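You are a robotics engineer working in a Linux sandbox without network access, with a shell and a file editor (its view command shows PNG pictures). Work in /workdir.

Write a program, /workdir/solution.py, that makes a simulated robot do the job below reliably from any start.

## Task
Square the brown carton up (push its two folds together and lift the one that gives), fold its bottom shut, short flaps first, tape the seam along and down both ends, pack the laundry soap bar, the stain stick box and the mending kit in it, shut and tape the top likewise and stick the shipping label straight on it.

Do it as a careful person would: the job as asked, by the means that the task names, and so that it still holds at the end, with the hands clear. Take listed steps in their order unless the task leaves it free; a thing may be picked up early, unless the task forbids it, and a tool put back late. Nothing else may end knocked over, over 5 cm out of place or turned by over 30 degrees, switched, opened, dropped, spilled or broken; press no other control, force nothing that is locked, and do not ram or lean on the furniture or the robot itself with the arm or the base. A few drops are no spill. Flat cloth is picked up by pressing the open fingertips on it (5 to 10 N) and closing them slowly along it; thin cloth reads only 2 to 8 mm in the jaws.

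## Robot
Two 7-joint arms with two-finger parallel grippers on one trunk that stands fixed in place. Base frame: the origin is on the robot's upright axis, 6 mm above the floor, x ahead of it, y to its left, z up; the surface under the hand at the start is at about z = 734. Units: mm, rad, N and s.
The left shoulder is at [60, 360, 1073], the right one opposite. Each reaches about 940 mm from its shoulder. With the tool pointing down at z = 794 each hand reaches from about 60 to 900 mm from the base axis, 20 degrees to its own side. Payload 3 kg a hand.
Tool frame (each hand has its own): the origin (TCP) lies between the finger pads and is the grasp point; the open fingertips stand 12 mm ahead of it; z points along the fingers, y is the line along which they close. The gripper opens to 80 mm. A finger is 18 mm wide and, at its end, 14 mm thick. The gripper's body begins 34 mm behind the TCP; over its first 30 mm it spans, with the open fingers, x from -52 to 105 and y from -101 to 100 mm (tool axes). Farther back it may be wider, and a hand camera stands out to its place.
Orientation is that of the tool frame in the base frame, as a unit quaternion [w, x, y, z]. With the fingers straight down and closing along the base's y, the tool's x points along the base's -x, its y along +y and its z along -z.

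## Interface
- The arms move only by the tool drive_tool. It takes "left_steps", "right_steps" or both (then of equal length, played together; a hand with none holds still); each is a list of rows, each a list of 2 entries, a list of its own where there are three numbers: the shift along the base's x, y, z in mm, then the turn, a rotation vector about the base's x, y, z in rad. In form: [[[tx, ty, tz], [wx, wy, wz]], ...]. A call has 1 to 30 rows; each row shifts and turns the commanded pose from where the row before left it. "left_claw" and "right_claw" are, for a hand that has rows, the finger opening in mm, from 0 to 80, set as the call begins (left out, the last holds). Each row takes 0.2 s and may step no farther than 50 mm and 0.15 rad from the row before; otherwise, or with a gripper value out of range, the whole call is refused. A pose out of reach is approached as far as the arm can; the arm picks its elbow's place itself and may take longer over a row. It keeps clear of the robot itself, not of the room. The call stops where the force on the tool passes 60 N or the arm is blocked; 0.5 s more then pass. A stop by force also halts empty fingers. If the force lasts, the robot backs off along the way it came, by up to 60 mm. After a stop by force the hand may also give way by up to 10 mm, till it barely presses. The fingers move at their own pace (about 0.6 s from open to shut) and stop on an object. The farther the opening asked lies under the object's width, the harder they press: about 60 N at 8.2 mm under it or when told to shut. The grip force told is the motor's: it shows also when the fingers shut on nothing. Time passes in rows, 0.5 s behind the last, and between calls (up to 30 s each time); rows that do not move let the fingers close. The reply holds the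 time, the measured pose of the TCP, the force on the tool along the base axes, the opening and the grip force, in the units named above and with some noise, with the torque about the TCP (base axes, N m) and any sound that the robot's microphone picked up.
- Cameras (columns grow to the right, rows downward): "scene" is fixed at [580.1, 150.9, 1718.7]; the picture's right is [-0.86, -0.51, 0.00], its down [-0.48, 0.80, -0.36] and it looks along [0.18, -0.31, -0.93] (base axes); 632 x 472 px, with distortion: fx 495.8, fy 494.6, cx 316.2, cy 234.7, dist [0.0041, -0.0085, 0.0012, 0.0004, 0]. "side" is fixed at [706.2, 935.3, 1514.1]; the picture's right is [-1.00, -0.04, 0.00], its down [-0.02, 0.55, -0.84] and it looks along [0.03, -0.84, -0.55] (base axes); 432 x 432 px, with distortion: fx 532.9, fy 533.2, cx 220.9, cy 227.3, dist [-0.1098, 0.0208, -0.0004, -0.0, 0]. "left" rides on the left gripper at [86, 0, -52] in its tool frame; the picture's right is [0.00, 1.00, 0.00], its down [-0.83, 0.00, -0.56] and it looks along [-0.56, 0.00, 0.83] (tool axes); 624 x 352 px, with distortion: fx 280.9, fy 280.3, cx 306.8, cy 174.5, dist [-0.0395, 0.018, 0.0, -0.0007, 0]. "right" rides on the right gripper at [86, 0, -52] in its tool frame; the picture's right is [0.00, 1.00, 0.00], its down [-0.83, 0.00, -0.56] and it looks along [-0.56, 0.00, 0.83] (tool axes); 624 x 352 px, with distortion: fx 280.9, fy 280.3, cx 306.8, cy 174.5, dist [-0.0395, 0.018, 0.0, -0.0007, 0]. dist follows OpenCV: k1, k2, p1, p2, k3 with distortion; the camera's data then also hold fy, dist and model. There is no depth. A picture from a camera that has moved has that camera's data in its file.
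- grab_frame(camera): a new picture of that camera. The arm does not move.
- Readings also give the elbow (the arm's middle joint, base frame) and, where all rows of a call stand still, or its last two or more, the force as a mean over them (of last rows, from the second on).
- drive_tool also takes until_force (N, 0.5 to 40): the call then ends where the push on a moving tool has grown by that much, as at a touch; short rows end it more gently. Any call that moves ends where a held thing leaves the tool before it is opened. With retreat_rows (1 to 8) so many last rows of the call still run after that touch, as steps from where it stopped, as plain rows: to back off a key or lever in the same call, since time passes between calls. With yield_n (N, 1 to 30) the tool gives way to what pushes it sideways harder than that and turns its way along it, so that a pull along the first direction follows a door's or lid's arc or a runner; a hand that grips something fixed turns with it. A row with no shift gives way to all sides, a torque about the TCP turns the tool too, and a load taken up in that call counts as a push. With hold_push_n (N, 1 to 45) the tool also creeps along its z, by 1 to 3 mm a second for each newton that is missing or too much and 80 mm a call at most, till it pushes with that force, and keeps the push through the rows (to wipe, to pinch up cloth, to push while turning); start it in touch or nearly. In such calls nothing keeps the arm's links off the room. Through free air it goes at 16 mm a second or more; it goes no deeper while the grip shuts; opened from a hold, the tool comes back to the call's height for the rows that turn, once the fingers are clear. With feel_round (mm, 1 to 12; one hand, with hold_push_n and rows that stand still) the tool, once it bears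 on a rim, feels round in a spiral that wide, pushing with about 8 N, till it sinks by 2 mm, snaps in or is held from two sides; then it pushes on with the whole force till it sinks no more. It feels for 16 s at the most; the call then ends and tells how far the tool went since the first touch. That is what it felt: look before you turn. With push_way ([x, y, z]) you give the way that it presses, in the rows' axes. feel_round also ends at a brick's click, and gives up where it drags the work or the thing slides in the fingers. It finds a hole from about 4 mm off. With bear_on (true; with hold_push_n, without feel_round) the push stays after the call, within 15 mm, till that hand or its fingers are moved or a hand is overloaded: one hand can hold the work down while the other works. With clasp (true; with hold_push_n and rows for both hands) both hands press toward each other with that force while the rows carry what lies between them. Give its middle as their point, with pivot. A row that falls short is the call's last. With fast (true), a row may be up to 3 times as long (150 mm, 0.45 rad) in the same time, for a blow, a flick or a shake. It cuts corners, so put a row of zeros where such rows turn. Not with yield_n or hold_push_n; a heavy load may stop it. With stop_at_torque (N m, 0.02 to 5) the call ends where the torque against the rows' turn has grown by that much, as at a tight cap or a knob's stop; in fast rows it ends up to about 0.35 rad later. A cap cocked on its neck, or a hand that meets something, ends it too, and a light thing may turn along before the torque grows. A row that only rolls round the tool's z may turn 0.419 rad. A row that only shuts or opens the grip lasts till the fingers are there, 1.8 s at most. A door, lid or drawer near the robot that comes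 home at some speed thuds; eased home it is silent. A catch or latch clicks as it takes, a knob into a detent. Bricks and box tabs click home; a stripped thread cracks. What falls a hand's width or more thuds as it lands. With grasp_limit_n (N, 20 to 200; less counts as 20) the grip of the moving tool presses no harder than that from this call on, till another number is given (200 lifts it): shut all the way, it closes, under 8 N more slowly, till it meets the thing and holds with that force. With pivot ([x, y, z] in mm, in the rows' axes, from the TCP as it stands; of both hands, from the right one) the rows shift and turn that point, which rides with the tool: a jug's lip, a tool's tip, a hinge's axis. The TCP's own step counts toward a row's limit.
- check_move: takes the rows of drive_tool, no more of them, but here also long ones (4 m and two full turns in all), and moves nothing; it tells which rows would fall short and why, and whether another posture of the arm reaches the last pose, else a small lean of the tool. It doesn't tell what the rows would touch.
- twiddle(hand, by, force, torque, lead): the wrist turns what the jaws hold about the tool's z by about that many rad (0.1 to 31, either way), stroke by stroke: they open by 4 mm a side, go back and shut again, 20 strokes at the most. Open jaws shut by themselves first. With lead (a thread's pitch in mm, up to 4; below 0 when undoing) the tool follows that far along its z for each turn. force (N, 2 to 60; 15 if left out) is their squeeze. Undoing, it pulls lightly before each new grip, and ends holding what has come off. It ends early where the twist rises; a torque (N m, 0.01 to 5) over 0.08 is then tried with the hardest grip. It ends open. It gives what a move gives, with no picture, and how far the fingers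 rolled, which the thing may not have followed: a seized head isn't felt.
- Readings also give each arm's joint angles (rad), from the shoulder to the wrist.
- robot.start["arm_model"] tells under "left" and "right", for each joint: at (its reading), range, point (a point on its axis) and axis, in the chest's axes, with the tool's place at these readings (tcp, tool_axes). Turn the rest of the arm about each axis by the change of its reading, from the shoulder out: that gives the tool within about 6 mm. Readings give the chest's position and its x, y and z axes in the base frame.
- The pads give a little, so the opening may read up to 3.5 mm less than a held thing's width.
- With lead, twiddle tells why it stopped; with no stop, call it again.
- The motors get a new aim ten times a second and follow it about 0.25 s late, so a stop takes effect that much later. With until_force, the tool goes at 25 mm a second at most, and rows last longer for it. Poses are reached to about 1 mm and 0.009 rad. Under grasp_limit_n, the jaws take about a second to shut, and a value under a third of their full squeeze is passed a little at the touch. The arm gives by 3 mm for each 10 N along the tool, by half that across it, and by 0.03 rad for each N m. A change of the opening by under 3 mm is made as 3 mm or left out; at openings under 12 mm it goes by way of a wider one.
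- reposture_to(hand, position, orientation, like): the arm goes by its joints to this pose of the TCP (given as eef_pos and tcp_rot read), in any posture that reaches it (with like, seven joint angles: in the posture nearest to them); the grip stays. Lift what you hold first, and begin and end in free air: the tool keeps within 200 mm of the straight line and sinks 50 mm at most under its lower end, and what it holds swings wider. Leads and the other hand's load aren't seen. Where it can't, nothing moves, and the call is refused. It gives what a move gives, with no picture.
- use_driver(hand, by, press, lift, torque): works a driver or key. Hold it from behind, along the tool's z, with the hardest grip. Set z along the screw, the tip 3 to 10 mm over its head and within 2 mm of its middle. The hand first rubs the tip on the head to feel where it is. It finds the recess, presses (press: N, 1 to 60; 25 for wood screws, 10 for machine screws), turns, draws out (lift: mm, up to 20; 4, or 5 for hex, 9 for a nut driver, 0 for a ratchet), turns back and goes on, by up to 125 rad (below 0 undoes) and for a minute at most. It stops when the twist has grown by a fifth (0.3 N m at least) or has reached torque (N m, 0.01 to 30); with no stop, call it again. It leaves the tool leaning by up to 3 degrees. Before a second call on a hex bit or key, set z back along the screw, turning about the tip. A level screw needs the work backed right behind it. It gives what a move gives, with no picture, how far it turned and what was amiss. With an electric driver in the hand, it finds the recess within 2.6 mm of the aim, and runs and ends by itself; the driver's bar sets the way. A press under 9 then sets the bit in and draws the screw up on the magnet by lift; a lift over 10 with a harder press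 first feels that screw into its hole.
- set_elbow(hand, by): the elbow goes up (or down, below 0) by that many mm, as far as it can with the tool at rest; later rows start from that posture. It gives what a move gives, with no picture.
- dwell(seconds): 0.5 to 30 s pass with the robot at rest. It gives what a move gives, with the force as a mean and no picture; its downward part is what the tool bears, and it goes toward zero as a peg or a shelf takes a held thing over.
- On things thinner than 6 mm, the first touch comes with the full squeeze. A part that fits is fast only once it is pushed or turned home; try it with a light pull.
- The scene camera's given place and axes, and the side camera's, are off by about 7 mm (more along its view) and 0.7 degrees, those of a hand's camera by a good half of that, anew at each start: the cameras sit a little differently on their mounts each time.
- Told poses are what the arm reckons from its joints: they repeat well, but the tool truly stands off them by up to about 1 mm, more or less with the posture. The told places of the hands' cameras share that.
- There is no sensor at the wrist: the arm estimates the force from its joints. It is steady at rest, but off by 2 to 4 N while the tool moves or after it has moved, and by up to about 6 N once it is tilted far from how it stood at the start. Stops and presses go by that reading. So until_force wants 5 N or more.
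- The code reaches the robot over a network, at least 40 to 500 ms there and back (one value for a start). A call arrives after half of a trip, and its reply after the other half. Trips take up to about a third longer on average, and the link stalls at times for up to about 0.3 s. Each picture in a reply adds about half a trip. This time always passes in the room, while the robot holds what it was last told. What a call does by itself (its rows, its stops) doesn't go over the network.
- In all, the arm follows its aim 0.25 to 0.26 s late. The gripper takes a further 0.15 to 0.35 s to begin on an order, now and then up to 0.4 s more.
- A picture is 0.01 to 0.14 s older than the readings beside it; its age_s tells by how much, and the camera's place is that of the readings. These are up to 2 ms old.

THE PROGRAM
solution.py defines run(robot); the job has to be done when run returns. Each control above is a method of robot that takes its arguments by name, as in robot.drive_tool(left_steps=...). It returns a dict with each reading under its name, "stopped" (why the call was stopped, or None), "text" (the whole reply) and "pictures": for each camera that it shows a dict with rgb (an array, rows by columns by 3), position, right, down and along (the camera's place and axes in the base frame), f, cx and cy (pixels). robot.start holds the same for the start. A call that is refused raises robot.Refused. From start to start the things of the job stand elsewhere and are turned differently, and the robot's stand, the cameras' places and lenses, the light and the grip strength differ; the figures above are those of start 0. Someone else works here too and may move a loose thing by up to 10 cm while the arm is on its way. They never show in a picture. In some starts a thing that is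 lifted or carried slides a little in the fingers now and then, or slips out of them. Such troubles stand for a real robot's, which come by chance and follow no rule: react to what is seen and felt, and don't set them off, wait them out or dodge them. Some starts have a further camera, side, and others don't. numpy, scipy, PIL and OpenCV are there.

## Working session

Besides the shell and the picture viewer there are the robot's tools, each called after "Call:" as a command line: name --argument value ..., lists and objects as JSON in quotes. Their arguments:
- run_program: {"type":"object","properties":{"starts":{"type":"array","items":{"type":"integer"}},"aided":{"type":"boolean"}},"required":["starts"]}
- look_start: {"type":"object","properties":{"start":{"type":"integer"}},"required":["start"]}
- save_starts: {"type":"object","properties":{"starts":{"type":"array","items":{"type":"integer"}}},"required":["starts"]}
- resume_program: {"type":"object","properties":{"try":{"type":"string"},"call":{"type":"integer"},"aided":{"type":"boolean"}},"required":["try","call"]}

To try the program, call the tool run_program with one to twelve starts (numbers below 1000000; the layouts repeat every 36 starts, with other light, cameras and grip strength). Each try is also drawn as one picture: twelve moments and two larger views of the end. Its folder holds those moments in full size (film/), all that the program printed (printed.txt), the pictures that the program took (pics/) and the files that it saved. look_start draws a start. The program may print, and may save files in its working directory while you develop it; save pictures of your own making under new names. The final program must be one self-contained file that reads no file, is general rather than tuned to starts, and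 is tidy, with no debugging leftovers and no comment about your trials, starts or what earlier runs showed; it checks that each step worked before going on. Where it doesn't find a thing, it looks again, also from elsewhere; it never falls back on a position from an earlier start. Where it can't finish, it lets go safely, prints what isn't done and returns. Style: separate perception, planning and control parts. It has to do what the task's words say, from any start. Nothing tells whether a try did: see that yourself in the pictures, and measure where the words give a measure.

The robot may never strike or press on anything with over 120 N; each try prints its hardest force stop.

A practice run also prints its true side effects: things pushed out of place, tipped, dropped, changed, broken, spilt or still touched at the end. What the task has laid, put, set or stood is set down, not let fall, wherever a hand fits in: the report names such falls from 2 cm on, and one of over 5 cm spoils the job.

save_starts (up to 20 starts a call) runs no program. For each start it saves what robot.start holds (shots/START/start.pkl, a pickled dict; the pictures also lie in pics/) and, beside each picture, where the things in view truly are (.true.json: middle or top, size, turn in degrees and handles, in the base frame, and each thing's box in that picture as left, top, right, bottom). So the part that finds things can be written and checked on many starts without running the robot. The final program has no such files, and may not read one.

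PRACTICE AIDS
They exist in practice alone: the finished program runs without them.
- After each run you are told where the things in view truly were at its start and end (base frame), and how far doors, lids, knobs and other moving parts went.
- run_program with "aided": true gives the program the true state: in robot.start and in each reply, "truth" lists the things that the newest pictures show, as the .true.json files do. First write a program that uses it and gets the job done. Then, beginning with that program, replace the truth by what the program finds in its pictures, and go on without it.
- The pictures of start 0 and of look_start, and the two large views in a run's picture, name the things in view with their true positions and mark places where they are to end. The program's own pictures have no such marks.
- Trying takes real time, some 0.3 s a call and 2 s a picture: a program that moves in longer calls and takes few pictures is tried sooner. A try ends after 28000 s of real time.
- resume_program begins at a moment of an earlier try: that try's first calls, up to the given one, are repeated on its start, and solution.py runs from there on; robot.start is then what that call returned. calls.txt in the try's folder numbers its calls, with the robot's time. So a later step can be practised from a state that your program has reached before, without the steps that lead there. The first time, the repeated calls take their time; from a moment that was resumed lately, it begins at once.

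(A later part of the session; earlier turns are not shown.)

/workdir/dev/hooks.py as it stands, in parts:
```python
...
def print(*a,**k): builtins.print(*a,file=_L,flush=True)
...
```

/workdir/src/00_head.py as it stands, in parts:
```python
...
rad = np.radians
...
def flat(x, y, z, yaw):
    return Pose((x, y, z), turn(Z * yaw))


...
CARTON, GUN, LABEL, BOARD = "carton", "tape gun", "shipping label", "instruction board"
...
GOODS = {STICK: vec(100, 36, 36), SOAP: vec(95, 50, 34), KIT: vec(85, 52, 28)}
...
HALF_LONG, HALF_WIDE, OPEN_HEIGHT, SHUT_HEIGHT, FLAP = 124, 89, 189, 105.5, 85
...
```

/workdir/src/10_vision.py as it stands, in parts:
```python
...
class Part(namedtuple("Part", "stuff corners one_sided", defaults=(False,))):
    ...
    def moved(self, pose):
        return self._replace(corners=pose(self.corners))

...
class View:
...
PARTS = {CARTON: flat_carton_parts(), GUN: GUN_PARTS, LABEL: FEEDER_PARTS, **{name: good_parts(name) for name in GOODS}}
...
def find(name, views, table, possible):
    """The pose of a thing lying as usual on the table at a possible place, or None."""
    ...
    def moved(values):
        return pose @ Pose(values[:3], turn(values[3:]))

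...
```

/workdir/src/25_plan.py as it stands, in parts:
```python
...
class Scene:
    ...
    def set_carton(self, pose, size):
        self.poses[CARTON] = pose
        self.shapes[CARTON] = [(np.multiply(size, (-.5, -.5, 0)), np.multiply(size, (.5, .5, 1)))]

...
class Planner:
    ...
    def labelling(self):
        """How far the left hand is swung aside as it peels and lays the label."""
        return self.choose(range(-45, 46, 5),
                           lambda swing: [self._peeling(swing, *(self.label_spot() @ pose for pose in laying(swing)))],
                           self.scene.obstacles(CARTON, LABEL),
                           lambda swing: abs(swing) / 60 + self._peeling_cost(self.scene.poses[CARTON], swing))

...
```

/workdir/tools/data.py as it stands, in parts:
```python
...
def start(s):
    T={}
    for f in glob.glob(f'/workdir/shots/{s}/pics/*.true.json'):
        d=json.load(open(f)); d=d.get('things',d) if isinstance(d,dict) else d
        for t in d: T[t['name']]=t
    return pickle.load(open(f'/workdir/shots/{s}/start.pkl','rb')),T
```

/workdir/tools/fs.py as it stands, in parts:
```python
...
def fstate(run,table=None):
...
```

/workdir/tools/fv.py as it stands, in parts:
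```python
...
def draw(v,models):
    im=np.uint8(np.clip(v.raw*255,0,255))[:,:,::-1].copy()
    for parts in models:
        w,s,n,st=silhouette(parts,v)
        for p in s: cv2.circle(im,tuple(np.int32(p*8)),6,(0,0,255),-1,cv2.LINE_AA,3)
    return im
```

```bash
cd /workdir; tail -14 runs/136_start2100/calls.txt | tr '\n' ';'; ls runs/136_start2100/pics/*.png | sort -t/ -k4 -n | tail -3; grep -n "def stick_label" -A66 src/40_job.py; grep -n "def label_spot" -A27 src/25_plan.py; grep -n "^def peeling" -B3 -A14 src/20_poses.py
```

```text
615 1345.0 s grab_frame;616 1351.0 s drive_tool;617 1352.2 s drive_tool;618 1353.2 s drive_tool;619 1353.3 s grab_frame;620 1359.1 s drive_tool;621 1360.9 s drive_tool;622 1362.9 s drive_tool;623 1365.0 s drive_tool;624 1366.1 s drive_tool;625 1367.7 s drive_tool;626 1372.9 s drive_tool;627 1374.5 s reposture_to;628 1375.8 s drive_tool;runs/136_start2100/pics/665_right.png
runs/136_start2100/pics/669_right.png
runs/136_start2100/pics/673_left.png
563:    def stick_label(self):
564-        swing, slip = self.take_label()
565-        root = label_root(swing)
566-        for _ in range(3):
567-            spot = self.planner.label_spot()
568-            self.lay_label([spot @ pose @ root @ (root @ slip).inverse() for pose in laying(swing)])
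569-            if (laid := self.eyes.laid_label()) or not (slip := self.bring_label(swing)):
570-                break
571-        self.arms.jaws("left", 80)
572-        self.smooth_label(laid or self.planner.label_spot())
573-        laid = self.eyes.laid_label()
574-        if laid is None or abs(wrap(laid.yaw - self.carton.yaw, np.pi)) > rad(6):
575-            raise Failure("the label is not seen lying straight on the carton")
576-
577-    def take_label(self):
578-        """Peels the label off and brings it over the carton; gives the hand's swing and the label's slip in it."""
579-        arms = self.arms
580-        for _ in range(4):
581-            self.eyes.seek(LABEL)
582-            swing, (stroke,) = needed(self.planner.labelling(), "take the label")
583-            peel = [self.scene.poses[LABEL] @ pose for pose in peeling(swing)]
584-            arms.travel(stroke)
585-            arms.go("left", *peel[1:3], step=8)
586-            arms.jaws("left", 0, limit=25)
587-            with arms.carrying():
588-                arms.go("left", *peel[3:], step=5)
589-            if (slip := self.bring_label(swing)) or not self.eyes.label_on_feeder():
590-                return swing, slip or self.bring_label(swing) or Pose(0 * X)
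591-        raise Failure("the label could not be taken")
592-
593-    def bring_label(self, swing):
594-        """Takes the left hand over the carton; gives the label's slip in it, or None if none shows there."""
595-        with contextlib.suppress(Failure):
596-            self.eyes.measure_standing(SHUT_HEIGHT, hands=["right"])
597-        arms, spot = self.arms, self.planner.label_spot()
598-        arms.travel(Stroke("left", [spot @ pose for pose in laying(swing)], 0, LABEL_BALLS), twist=.1, open_jaws=False)
599-        for azimuths in ((110, 90, 70), (70, 50)):
600-            views = self.eyes.look(spot.p + 50 * Z, {"right": azimuths}, 60, 280)
601-            if slip := held_label(arms.pose("left") @ label_root(swing), views):
602-                return slip
603-        return None
604-
605-    def lay_label(self, way):
606-        """Lays the label, and holds the carton while the finger is drawn off the label's glue, slowly and level.
607-
608-        The jaws then shut again, so that a label which has stayed on the finger is held and can be laid anew.
609-        """
610-        arms = self.arms
611-        arms.go("left", *way, step=4, rest=2)
612-        holding = self.planner.steadying_beside(arms.obstacles(["right"], [CARTON]))
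613-        if holding:
614-            with contextlib.suppress(FellShort):
615-                arms.travel(*holding.strokes)
616-                arms.shift(["right"], -48 * Z, step=6, rest=2)
617-        arms.jaws("left", 14)
618-        arms.shift(["left"], self.carton.R @ vec(-45, 0, 8), step=1.6, rest=5)
619-        arms.jaws("left", 0, limit=25)
620-        arms.shift(HANDS, 50 * Z, step=15)
621-
622-    def smooth_label(self, label):
623-        arms, (stroke,) = self.arms, needed(self.planner.smoothing(label), "press the label down").strokes
624-        arms.travel(stroke, above=45)
625-        for pose in stroke.poses:
626-            arms.go(stroke.hand, pose + 25 * Z, step=20)
627-            arms.go(stroke.hand, pose + -5 * Z, step=6, rest=3)
628-            arms.go(stroke.hand, pose + 25 * Z, step=20)
629-
757:    def label_spot(self):
758-        return self.scene.poses[CARTON] @ Pose((0, 44, SHUT_HEIGHT))
759-
760-    def _peeling(self, swing, *onward):
761-        return Stroke("left", [*(self.scene.poses[LABEL] @ pose for pose in peeling(swing)), *onward], 24)
762-
763-    def _peeling_cost(self, carton, swing):
764-        return max(15 - self._room_beside(carton, SHUT_HEIGHT, self._peeling(swing)), 0) / 5
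765-
766-    def labelling(self):
767-        """How far the left hand is swung aside as it peels and lays the label."""
768-        return self.choose(range(-45, 46, 5),
769-                           lambda swing: [self._peeling(swing, *(self.label_spot() @ pose for pose in laying(swing)))],
770-                           self.scene.obstacles(CARTON, LABEL),
771-                           lambda swing: abs(swing) / 60 + self._peeling_cost(self.scene.poses[CARTON], swing))
772-
773-    def steadying_beside(self, obstacles):
774-        """Where the right hand holds the shut carton down while the left one is over it."""
775-        top = self.scene.poses[CARTON] + Z * SHUT_HEIGHT
776-
777-        def strokes_of(option):
778-            x, lean = option
779-            return [Stroke("right", [top @ (steadying("right", up, lean) + x * X) for up in (40, 0)])]
780-
781-        return self.choose(itertools.product(range(20, 101, 40), (30, 45, 60)), strokes_of, obstacles, room=60)
782-
783-    def smoothing(self, label):
784-        """Which hand presses the laid label down, piece by piece."""
155-    return tip(vec(x, 0, z), vec(cos(slope), 0, -sin(slope)) * cos(swing) + Y * sin(swing), Y)
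156-
157-
158:def peeling(swing):
159-    way = [(-85, 10), (-56, 4), (-37, 8.5), (-37, 18), (-42, 48), (-57, 98)]
160-    return [pinching_label(x - 6 * abs(sin(swing)), FEEDER_HEIGHT + z, 30, swing) for x, z in way]
161-
162-
163-def label_root(swing):
164-    """Where the label's pinched end joins its body, in the tool's frame."""
165-    return pinching_label(-17, 0, 0, swing).inverse()
166-
167-
168-def laying(swing):
169-    """The label's far edge touches down first; the hand then swings about that edge."""
170-    way = [(48, 35, 25), (48, 35, -3), (35, 40, 0), (25, 47, 0), (15, 55, 0), (7, 60, 0), (1, 62, 0)]
171-    return [pinching_label(LABEL_LONG / 2 - 80 * cos(rise) - 17 * cos(slope), 80 * sin(rise) + 17 * sin(slope) + up,
172-                           slope, swing) for rise, slope, up in way]
```

View /workdir/runs/136_start2100/film.png

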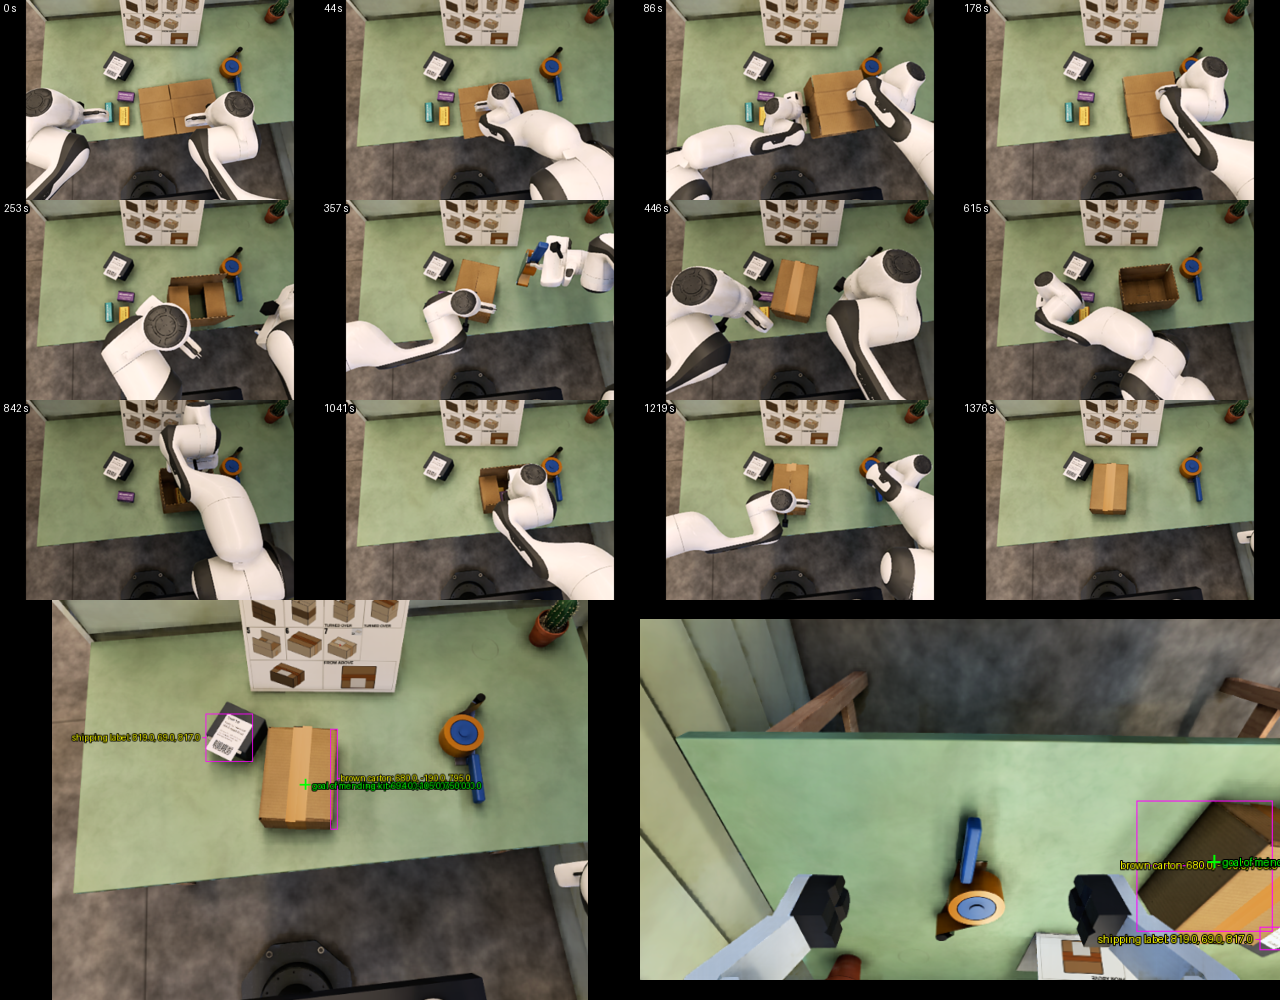

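```bash
cd /workdir && cat > solution.py <<'E'
import cv2
def run(robot):
    print(' | '.join(l for l in robot.start['text'].split('\n') if l.startswith(('left_','stop','heard')))[:600])
    for c in ('scene','left'):
        r=robot.grab_frame(camera=c)
        cv2.imwrite(c+'_x.png',r['pictures'][c]['rgb'][:,:,::-1])
    T=r.get('truth') or []; T=T.get('things',T) if isinstance(T,dict) else T
    print([(t['name'],t['centre'],t['yaw'],t.get('size')) for t in T if 'label' in t['name']])
    r=robot.drive_tool(left_steps=[[[0,0,0],[0,0,0]]]*7,left_claw=0,grasp_limit_n=25)
    print(' | '.join(l for l in r['text'].split('\n') if l.startswith(('left_','stop','heard')))[:600])
E
grep -n "def jaws" -A2 src/30_control.py; sed -n 14,18p src/20_poses.py; sed -n 152,155p src/20_poses.py; cat > /tmp/a.py <<'E'
from fs import *
sc,P,V=fstate('136_start2100',742.)
print('survey',sc.poses[LABEL].p,np.degrees(sc.poses[LABEL].yaw))
v=V('673_left'); f=find(LABEL,[v],sc.table,sc.in_the_open); print(f.p,np.degrees(f.yaw))
sc.poses[LABEL]=f; sc.set_carton(flat(694,-105,sc.table,rad(-9)),(2*HALF_LONG,2*HALF_WIDE,SHUT_HEIGHT))
for n in GOODS: del sc.poses[n]
print(P.labelling().option)
cv2.imwrite('/tmp/m.png',draw(v,[[p.moved(f) for p in PARTS[LABEL]]]))
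E
./py /tmp/a.py
```

```text
144:    def jaws(self, hand, gap, limit=200):
145-        self.go(hand, self.aim[hand], jaws={hand: gap}, rest=2, grasp_limit_n=limit)
146-

def tip(point, z, x):
    """The tool's pose with the middle between its fingertips at that point."""
    return Pose(point - FINGERTIP * unit(z), axes(z, x))


def pinching_label(x, z, slope, swing):
    """The fingers on the faces of the label's sloping end, the hand swung aside in that end's plane."""
    return tip(vec(x, 0, z), vec(cos(slope), 0, -sin(slope)) * cos(swing) + Y * sin(swing), Y)
survey [820.11  66.05 742.22] -32.19110233881354
[820.2   67.32 742.22] -32.192716092452144
30
```

Call:
resume_program --try "136_start2100" --call 622 --aided true

```text
start 2100: the program ran to its end; ended at 1367 s after 3 calls; force stops 0; side effects: pc label is still touched; pc label does not stay where it was left; picture: runs/137_start2100/film.png
truly, at the start (base frame, mm): brown carton middle [586.0, -161.0, 744.0], turned -88.0 degrees; laundry soap bar middle [570.0, 41.0, 759.0], turned 176.0 degrees; brown carton inside top [541.0, -163.0, 831.0], turned -88.0 degrees; stain stick box middle [598.0, 118.0, 760.0], turned 0.0 degrees; mending kit middle [676.0, 28.0, 756.0], turned -102.0 degrees; shipping label middle [822.0, 67.0, 817.0], turned -123.0 degrees; brown carton back bottom flap middle [499.0, -335.0, 754.0], turned to 0.0 degrees (shut 90.0, open 0.0); brown carton back wall middle [593.0, -331.0, 754.0], turned to 178.0 degrees (shut 90.0, open 0.0); brown carton front bottom flap middle [492.0, -165.0, 744.0], turned to 0.0 degrees (shut 90.0, open 0.0); brown carton left bottom flap middle [495.0, -130.0, 751.0], turned to 0.0 degrees (shut 90.0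, open 0.0); brown carton back top flap middle [687.0, -327.0, 754.0], turned to 0.0 degrees (shut 90.0, open 0.0); brown carton left wall middle [585.0, -126.0, 751.0], turned to 2.0 degrees (shut 90.0, open 0.0); brown carton front top flap middle [680.0, -157.0, 744.0], turned to 0.0 degrees (shut 90.0, open 0.0); brown carton left top flap middle [674.0, -122.0, 751.0], turned to 0.0 degrees (shut 90.0, open 0.0); label feeder middle [844.0, 53.0, 780.0], turned -123.0 degrees; blue tape gun middle [740.0, -563.0, 771.0], turned -5.0 degrees
truly, at the end (base frame, mm): brown carton middle [680.0, -190.0, 795.0], turned 171.0 degrees; laundry soap bar middle [668.0, -111.0, 765.0], turned 81.0 degrees; brown carton inside top [694.0, -105.0, 750.0], turned 171.0 degrees; stain stick box middle [714.0, -137.0, 766.0], turned 81.0 degrees; mending kit middle [682.0, -140.0, 797.0], turned 82.0 degrees; shipping label middle [820.0, 68.0, 835.0], turned -123.0 degrees; label feeder middle [843.0, 53.0, 780.0], turned -123.0 degrees; brown carton back wall middle [703.0, -18.0, 795.0], turned to 91.9 degrees (shut 90.0, open 0.0); brown carton back top flap middle [696.0, -61.0, 845.0], turned to 90.3 degrees (shut 90.0, open 0.0); brown carton back bottom flap middle [696.0, -61.0, 744.0], turned to 90.0 degrees (shut 90.0, open 0.0); brown carton left top flap middle [769.0, -119.0, 840.0], turned to 91.2 degrees (shut 90.0, open 0.0); brown carton left wall middle [812.0, -124.0, 795.0], turned to 88.1 degrees (shut 90.0, open 0.0); brown carton left bottom flap middle [769.0, -119.0, 748.0], turned to 89.7 degrees (shut 90.0, open 0.0); brown carton right top flap middle [614.0, -90.0, 840.0], turned to 91.3 degrees (shut 90.0, open 0.0); brown carton front top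 flap middle [687.0, -148.0, 845.0], turned to 90.2 degrees (shut 90.0, open 0.0); brown carton front bottom flap middle [687.0, -148.0, 744.0], turned to 90.0 degrees (shut 90.0, open 0.0)
truly, parts that move: brown carton back bottom flap turns from 90 (shut) to 0 (open) degrees: 0 at the start, 0 to 90.4 on the way, 90 at the end; brown carton back wall turns from 90 (shut) to 0 (open) degrees: 178 at the start, 45 to 178 on the way, 91.9 at the end; brown carton front bottom flap turns from 90 (shut) to 0 (open) degrees: 0 at the start, -0.2 to 90.4 on the way, 90 at the end; brown carton left bottom flap turns from 90 (shut) to 0 (open) degrees: 0 at the start, 0 to 151.9 on the way, 89.7 at the end; brown carton back top flap turns from 90 (shut) to 0 (open) degrees: 0 at the start, -0.6 to 90.3 on the way, 90.3 at the end; brown carton left wall turns from 90 (shut) to 0 (open) degrees: 2 at the start, 2 to 135 on the way, 88.1 at the end; brown carton front top flap turns from 90 (shut) to 0 (open) degrees: 0 at the start, -0.2 to 90.4 on the way, 90.2 at the end; brown carton left top flap turns from 90 (shut) to 0 (open) degrees: 0 at the start, 0 to 152 on the way, 91.2 at the end
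left_eef_pos: [775.5, 89.2, 831.4] | left_tcp_rot: [0.315, 0.669, 0.519, 0.429] | left_force: [-1.1, -0.9, 0.0] | left_moment: [0.03, -0.05, 0.33] | left_finger_gap: 24.4 | left_grasp_force: 0.0 | left_joint angles: [0.581, 0.86, -0.241, 1.557, -2.286, 0.417, 0.855] | left_elbow: [314.9, 215.9, 1218.1]
[('shipping label', [822.0, 67.0, 819.0], -123.0, [76.0, 114.0, 0.0]), ('label feeder', [844.0, 53.0, 780.0], -123.0, [120.0, 118.0, 75.0])]
left_eef_pos: [776.4, 88.0, 834.0] | left_tcp_rot: [0.318, 0.669, 0.517, 0.43] | left_force: [0.2, -2.3, 3.7] | left_mean force: [-0.09, -1.75, 2.05] | left_moment: [-0.01, -0.13, 0.32] | left_finger_gap: 0.5 | left_grasp_force: 55.7 | left_joint angles: [0.581, 0.859, -0.239, 1.555, -2.293, 0.422, 0.862] | left_elbow: [313.9, 216.1, 1219.0]
```

```bash
cd /workdir && grep -n "def " src/40_job.py | head -80
```

```text
7:def needed(plan, what):
13:def both(frame, pose_of, stations):
18:    def __init__(self, robot):
28:    def carton(self):
31:    def steps(self):
48:    def drag(self, name, plan):
61:    def lay_flat(self, name):
80:    def make_room(self):
101:    def look_over_flat_carton(self):
108:    def square_up(self):
116:    def reach_folds(self, strokes):
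129:    def open_out(self, x, slide):
131:        def folds(angles, off=0.):
144:    def set_creases(self, x):
168:    def rack_over(self, x, angle, hold):
179:    def tumble(self, plan, size):
185:        def clasp(middles, off):
188:        def squeeze():
205:    def stand_up(self):
211:    def turn_over(self):
219:    def swing_to(self, goal, height, short_flaps=()):
241:    def fold_short_flaps(self, height):
246:        def flaps(angles):
261:    def fold_long_flaps(self, height):
262:        def flaps(angles, radius=55):
277:    def free_gun(self):
287:    def grip_gun(self):
306:    def put_gun(self, place, hold):
316:    def move_gun(self, place):
324:    def right_gun(self, plan):
337:    def flip_gun(self, plan):
352:    def tape(self, height):
371:    def return_gun(self):
378:    def hold_flaps_shut(self, height):
386:    def run_tape(self, height, hold):
394:        def roll(stations, lift=0., twist=0., step=4):
399:        def check_running():
403:        def roll_on_end(stations, sense, free, lift=0.):
441:    def pack(self):
466:    def pack_good(self, name, plan, loose):
499:    def take_good(self, name, pose, grip, wide):
523:    def stow(self, name, way):
537:    def gather(self, packed):
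557:    def look_inside(self):
563:    def stick_label(self):
577:    def take_label(self):
593:    def bring_label(self, swing):
605:    def lay_label(self, way):
622:    def smooth_label(self, label):
630:    def withdraw(self):
643:def run(robot):
```

```bash
cd /workdir && sed -n 545,700p src/40_job.py
```

```text
            edge = max(seen, key=abs, default=0)
            if abs(edge) <= 52:
                return
            way, gap = gathering(edge)
            way = [self.carton @ pose for pose in way]
            arms.travel(Stroke(hand, way, gap))
            arms.go(hand, *way, step=12, rest=2)
            if arms.press(hand, 4, 14):
                arms.jaws(hand, 13)
            arms.go(hand, arms.aim[hand] + 15 * Z, *way[-2::-1], step=12)
            self.look_inside()

    def look_inside(self):
        views = self.eyes.look(self.carton.p, {self.packer: (0, 30, -30)}, 84, 340)
        self.inside = needed(views or None, "look into the carton")[0]

    # Label

    def stick_label(self):
        swing, slip = self.take_label()
        root = label_root(swing)
        for _ in range(3):
            spot = self.planner.label_spot()
            self.lay_label([spot @ pose @ root @ (root @ slip).inverse() for pose in laying(swing)])
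            if (laid := self.eyes.laid_label()) or not (slip := self.bring_label(swing)):
                break
        self.arms.jaws("left", 80)
        self.smooth_label(laid or self.planner.label_spot())
        laid = self.eyes.laid_label()
        if laid is None or abs(wrap(laid.yaw - self.carton.yaw, np.pi)) > rad(6):
            raise Failure("the label is not seen lying straight on the carton")

    def take_label(self):
        """Peels the label off and brings it over the carton; gives the hand's swing and the label's slip in it."""
        arms = self.arms
        for _ in range(4):
            self.eyes.seek(LABEL)
            swing, (stroke,) = needed(self.planner.labelling(), "take the label")
            peel = [self.scene.poses[LABEL] @ pose for pose in peeling(swing)]
            arms.travel(stroke)
            arms.go("left", *peel[1:3], step=8)
            arms.jaws("left", 0, limit=25)
            with arms.carrying():
                arms.go("left", *peel[3:], step=5)
            if (slip := self.bring_label(swing)) or not self.eyes.label_on_feeder():
                return swing, slip or self.bring_label(swing) or Pose(0 * X)
        raise Failure("the label could not be taken")

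    def bring_label(self, swing):
        """Takes the left hand over the carton; gives the label's slip in it, or None if none shows there."""
        with contextlib.suppress(Failure):
            self.eyes.measure_standing(SHUT_HEIGHT, hands=["right"])
        arms, spot = self.arms, self.planner.label_spot()
        arms.travel(Stroke("left", [spot @ pose for pose in laying(swing)], 0, LABEL_BALLS), twist=.1, open_jaws=False)
        for azimuths in ((110, 90, 70), (70, 50)):
            views = self.eyes.look(spot.p + 50 * Z, {"right": azimuths}, 60, 280)
            if slip := held_label(arms.pose("left") @ label_root(swing), views):
                return slip
        return None

    def lay_label(self, way):
        """Lays the label, and holds the carton while the finger is drawn off the label's glue, slowly and level.

        The jaws then shut again, so that a label which has stayed on the finger is held and can be laid anew.
        """
        arms = self.arms
        arms.go("left", *way, step=4, rest=2)
        holding = self.planner.steadying_beside(arms.obstacles(["right"], [CARTON]))
        if holding:
            with contextlib.suppress(FellShort):
                arms.travel(*holding.strokes)
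                arms.shift(["right"], -48 * Z, step=6, rest=2)
        arms.jaws("left", 14)
        arms.shift(["left"], self.carton.R @ vec(-45, 0, 8), step=1.6, rest=5)
        arms.jaws("left", 0, limit=25)
        arms.shift(HANDS, 50 * Z, step=15)

    def smooth_label(self, label):
        arms, (stroke,) = self.arms, needed(self.planner.smoothing(label), "press the label down").strokes
        arms.travel(stroke, above=45)
        for pose in stroke.poses:
            arms.go(stroke.hand, pose + 25 * Z, step=20)
            arms.go(stroke.hand, pose + -5 * Z, step=6, rest=3)
            arms.go(stroke.hand, pose + 25 * Z, step=20)

    def withdraw(self):
        """Lowers and lets go whatever is still held, and takes the hands clear."""
        arms = self.arms
        busy = [hand for hand in HANDS if hand not in arms.idle()]
        with contextlib.suppress(Failure, arms.robot.Refused):
            if busy:
                arms.shift(busy, -400 * Z, step=5, until_force=8)
                for hand in busy:
                    arms.jaws(hand, min(arms.gap(hand) + 30, 80))
        with contextlib.suppress(Failure, arms.robot.Refused):
            arms.park()


def run(robot):
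    job = Job(robot)
    steps = job.steps()
    for done, (_, step) in enumerate(steps):
        try:
            step()
        except Exception as trouble:
            print(f"Stopped: {trouble}. Not done: " + "; ".join(name for name, _ in steps[done:]) + ".")
            break
    job.withdraw()
```

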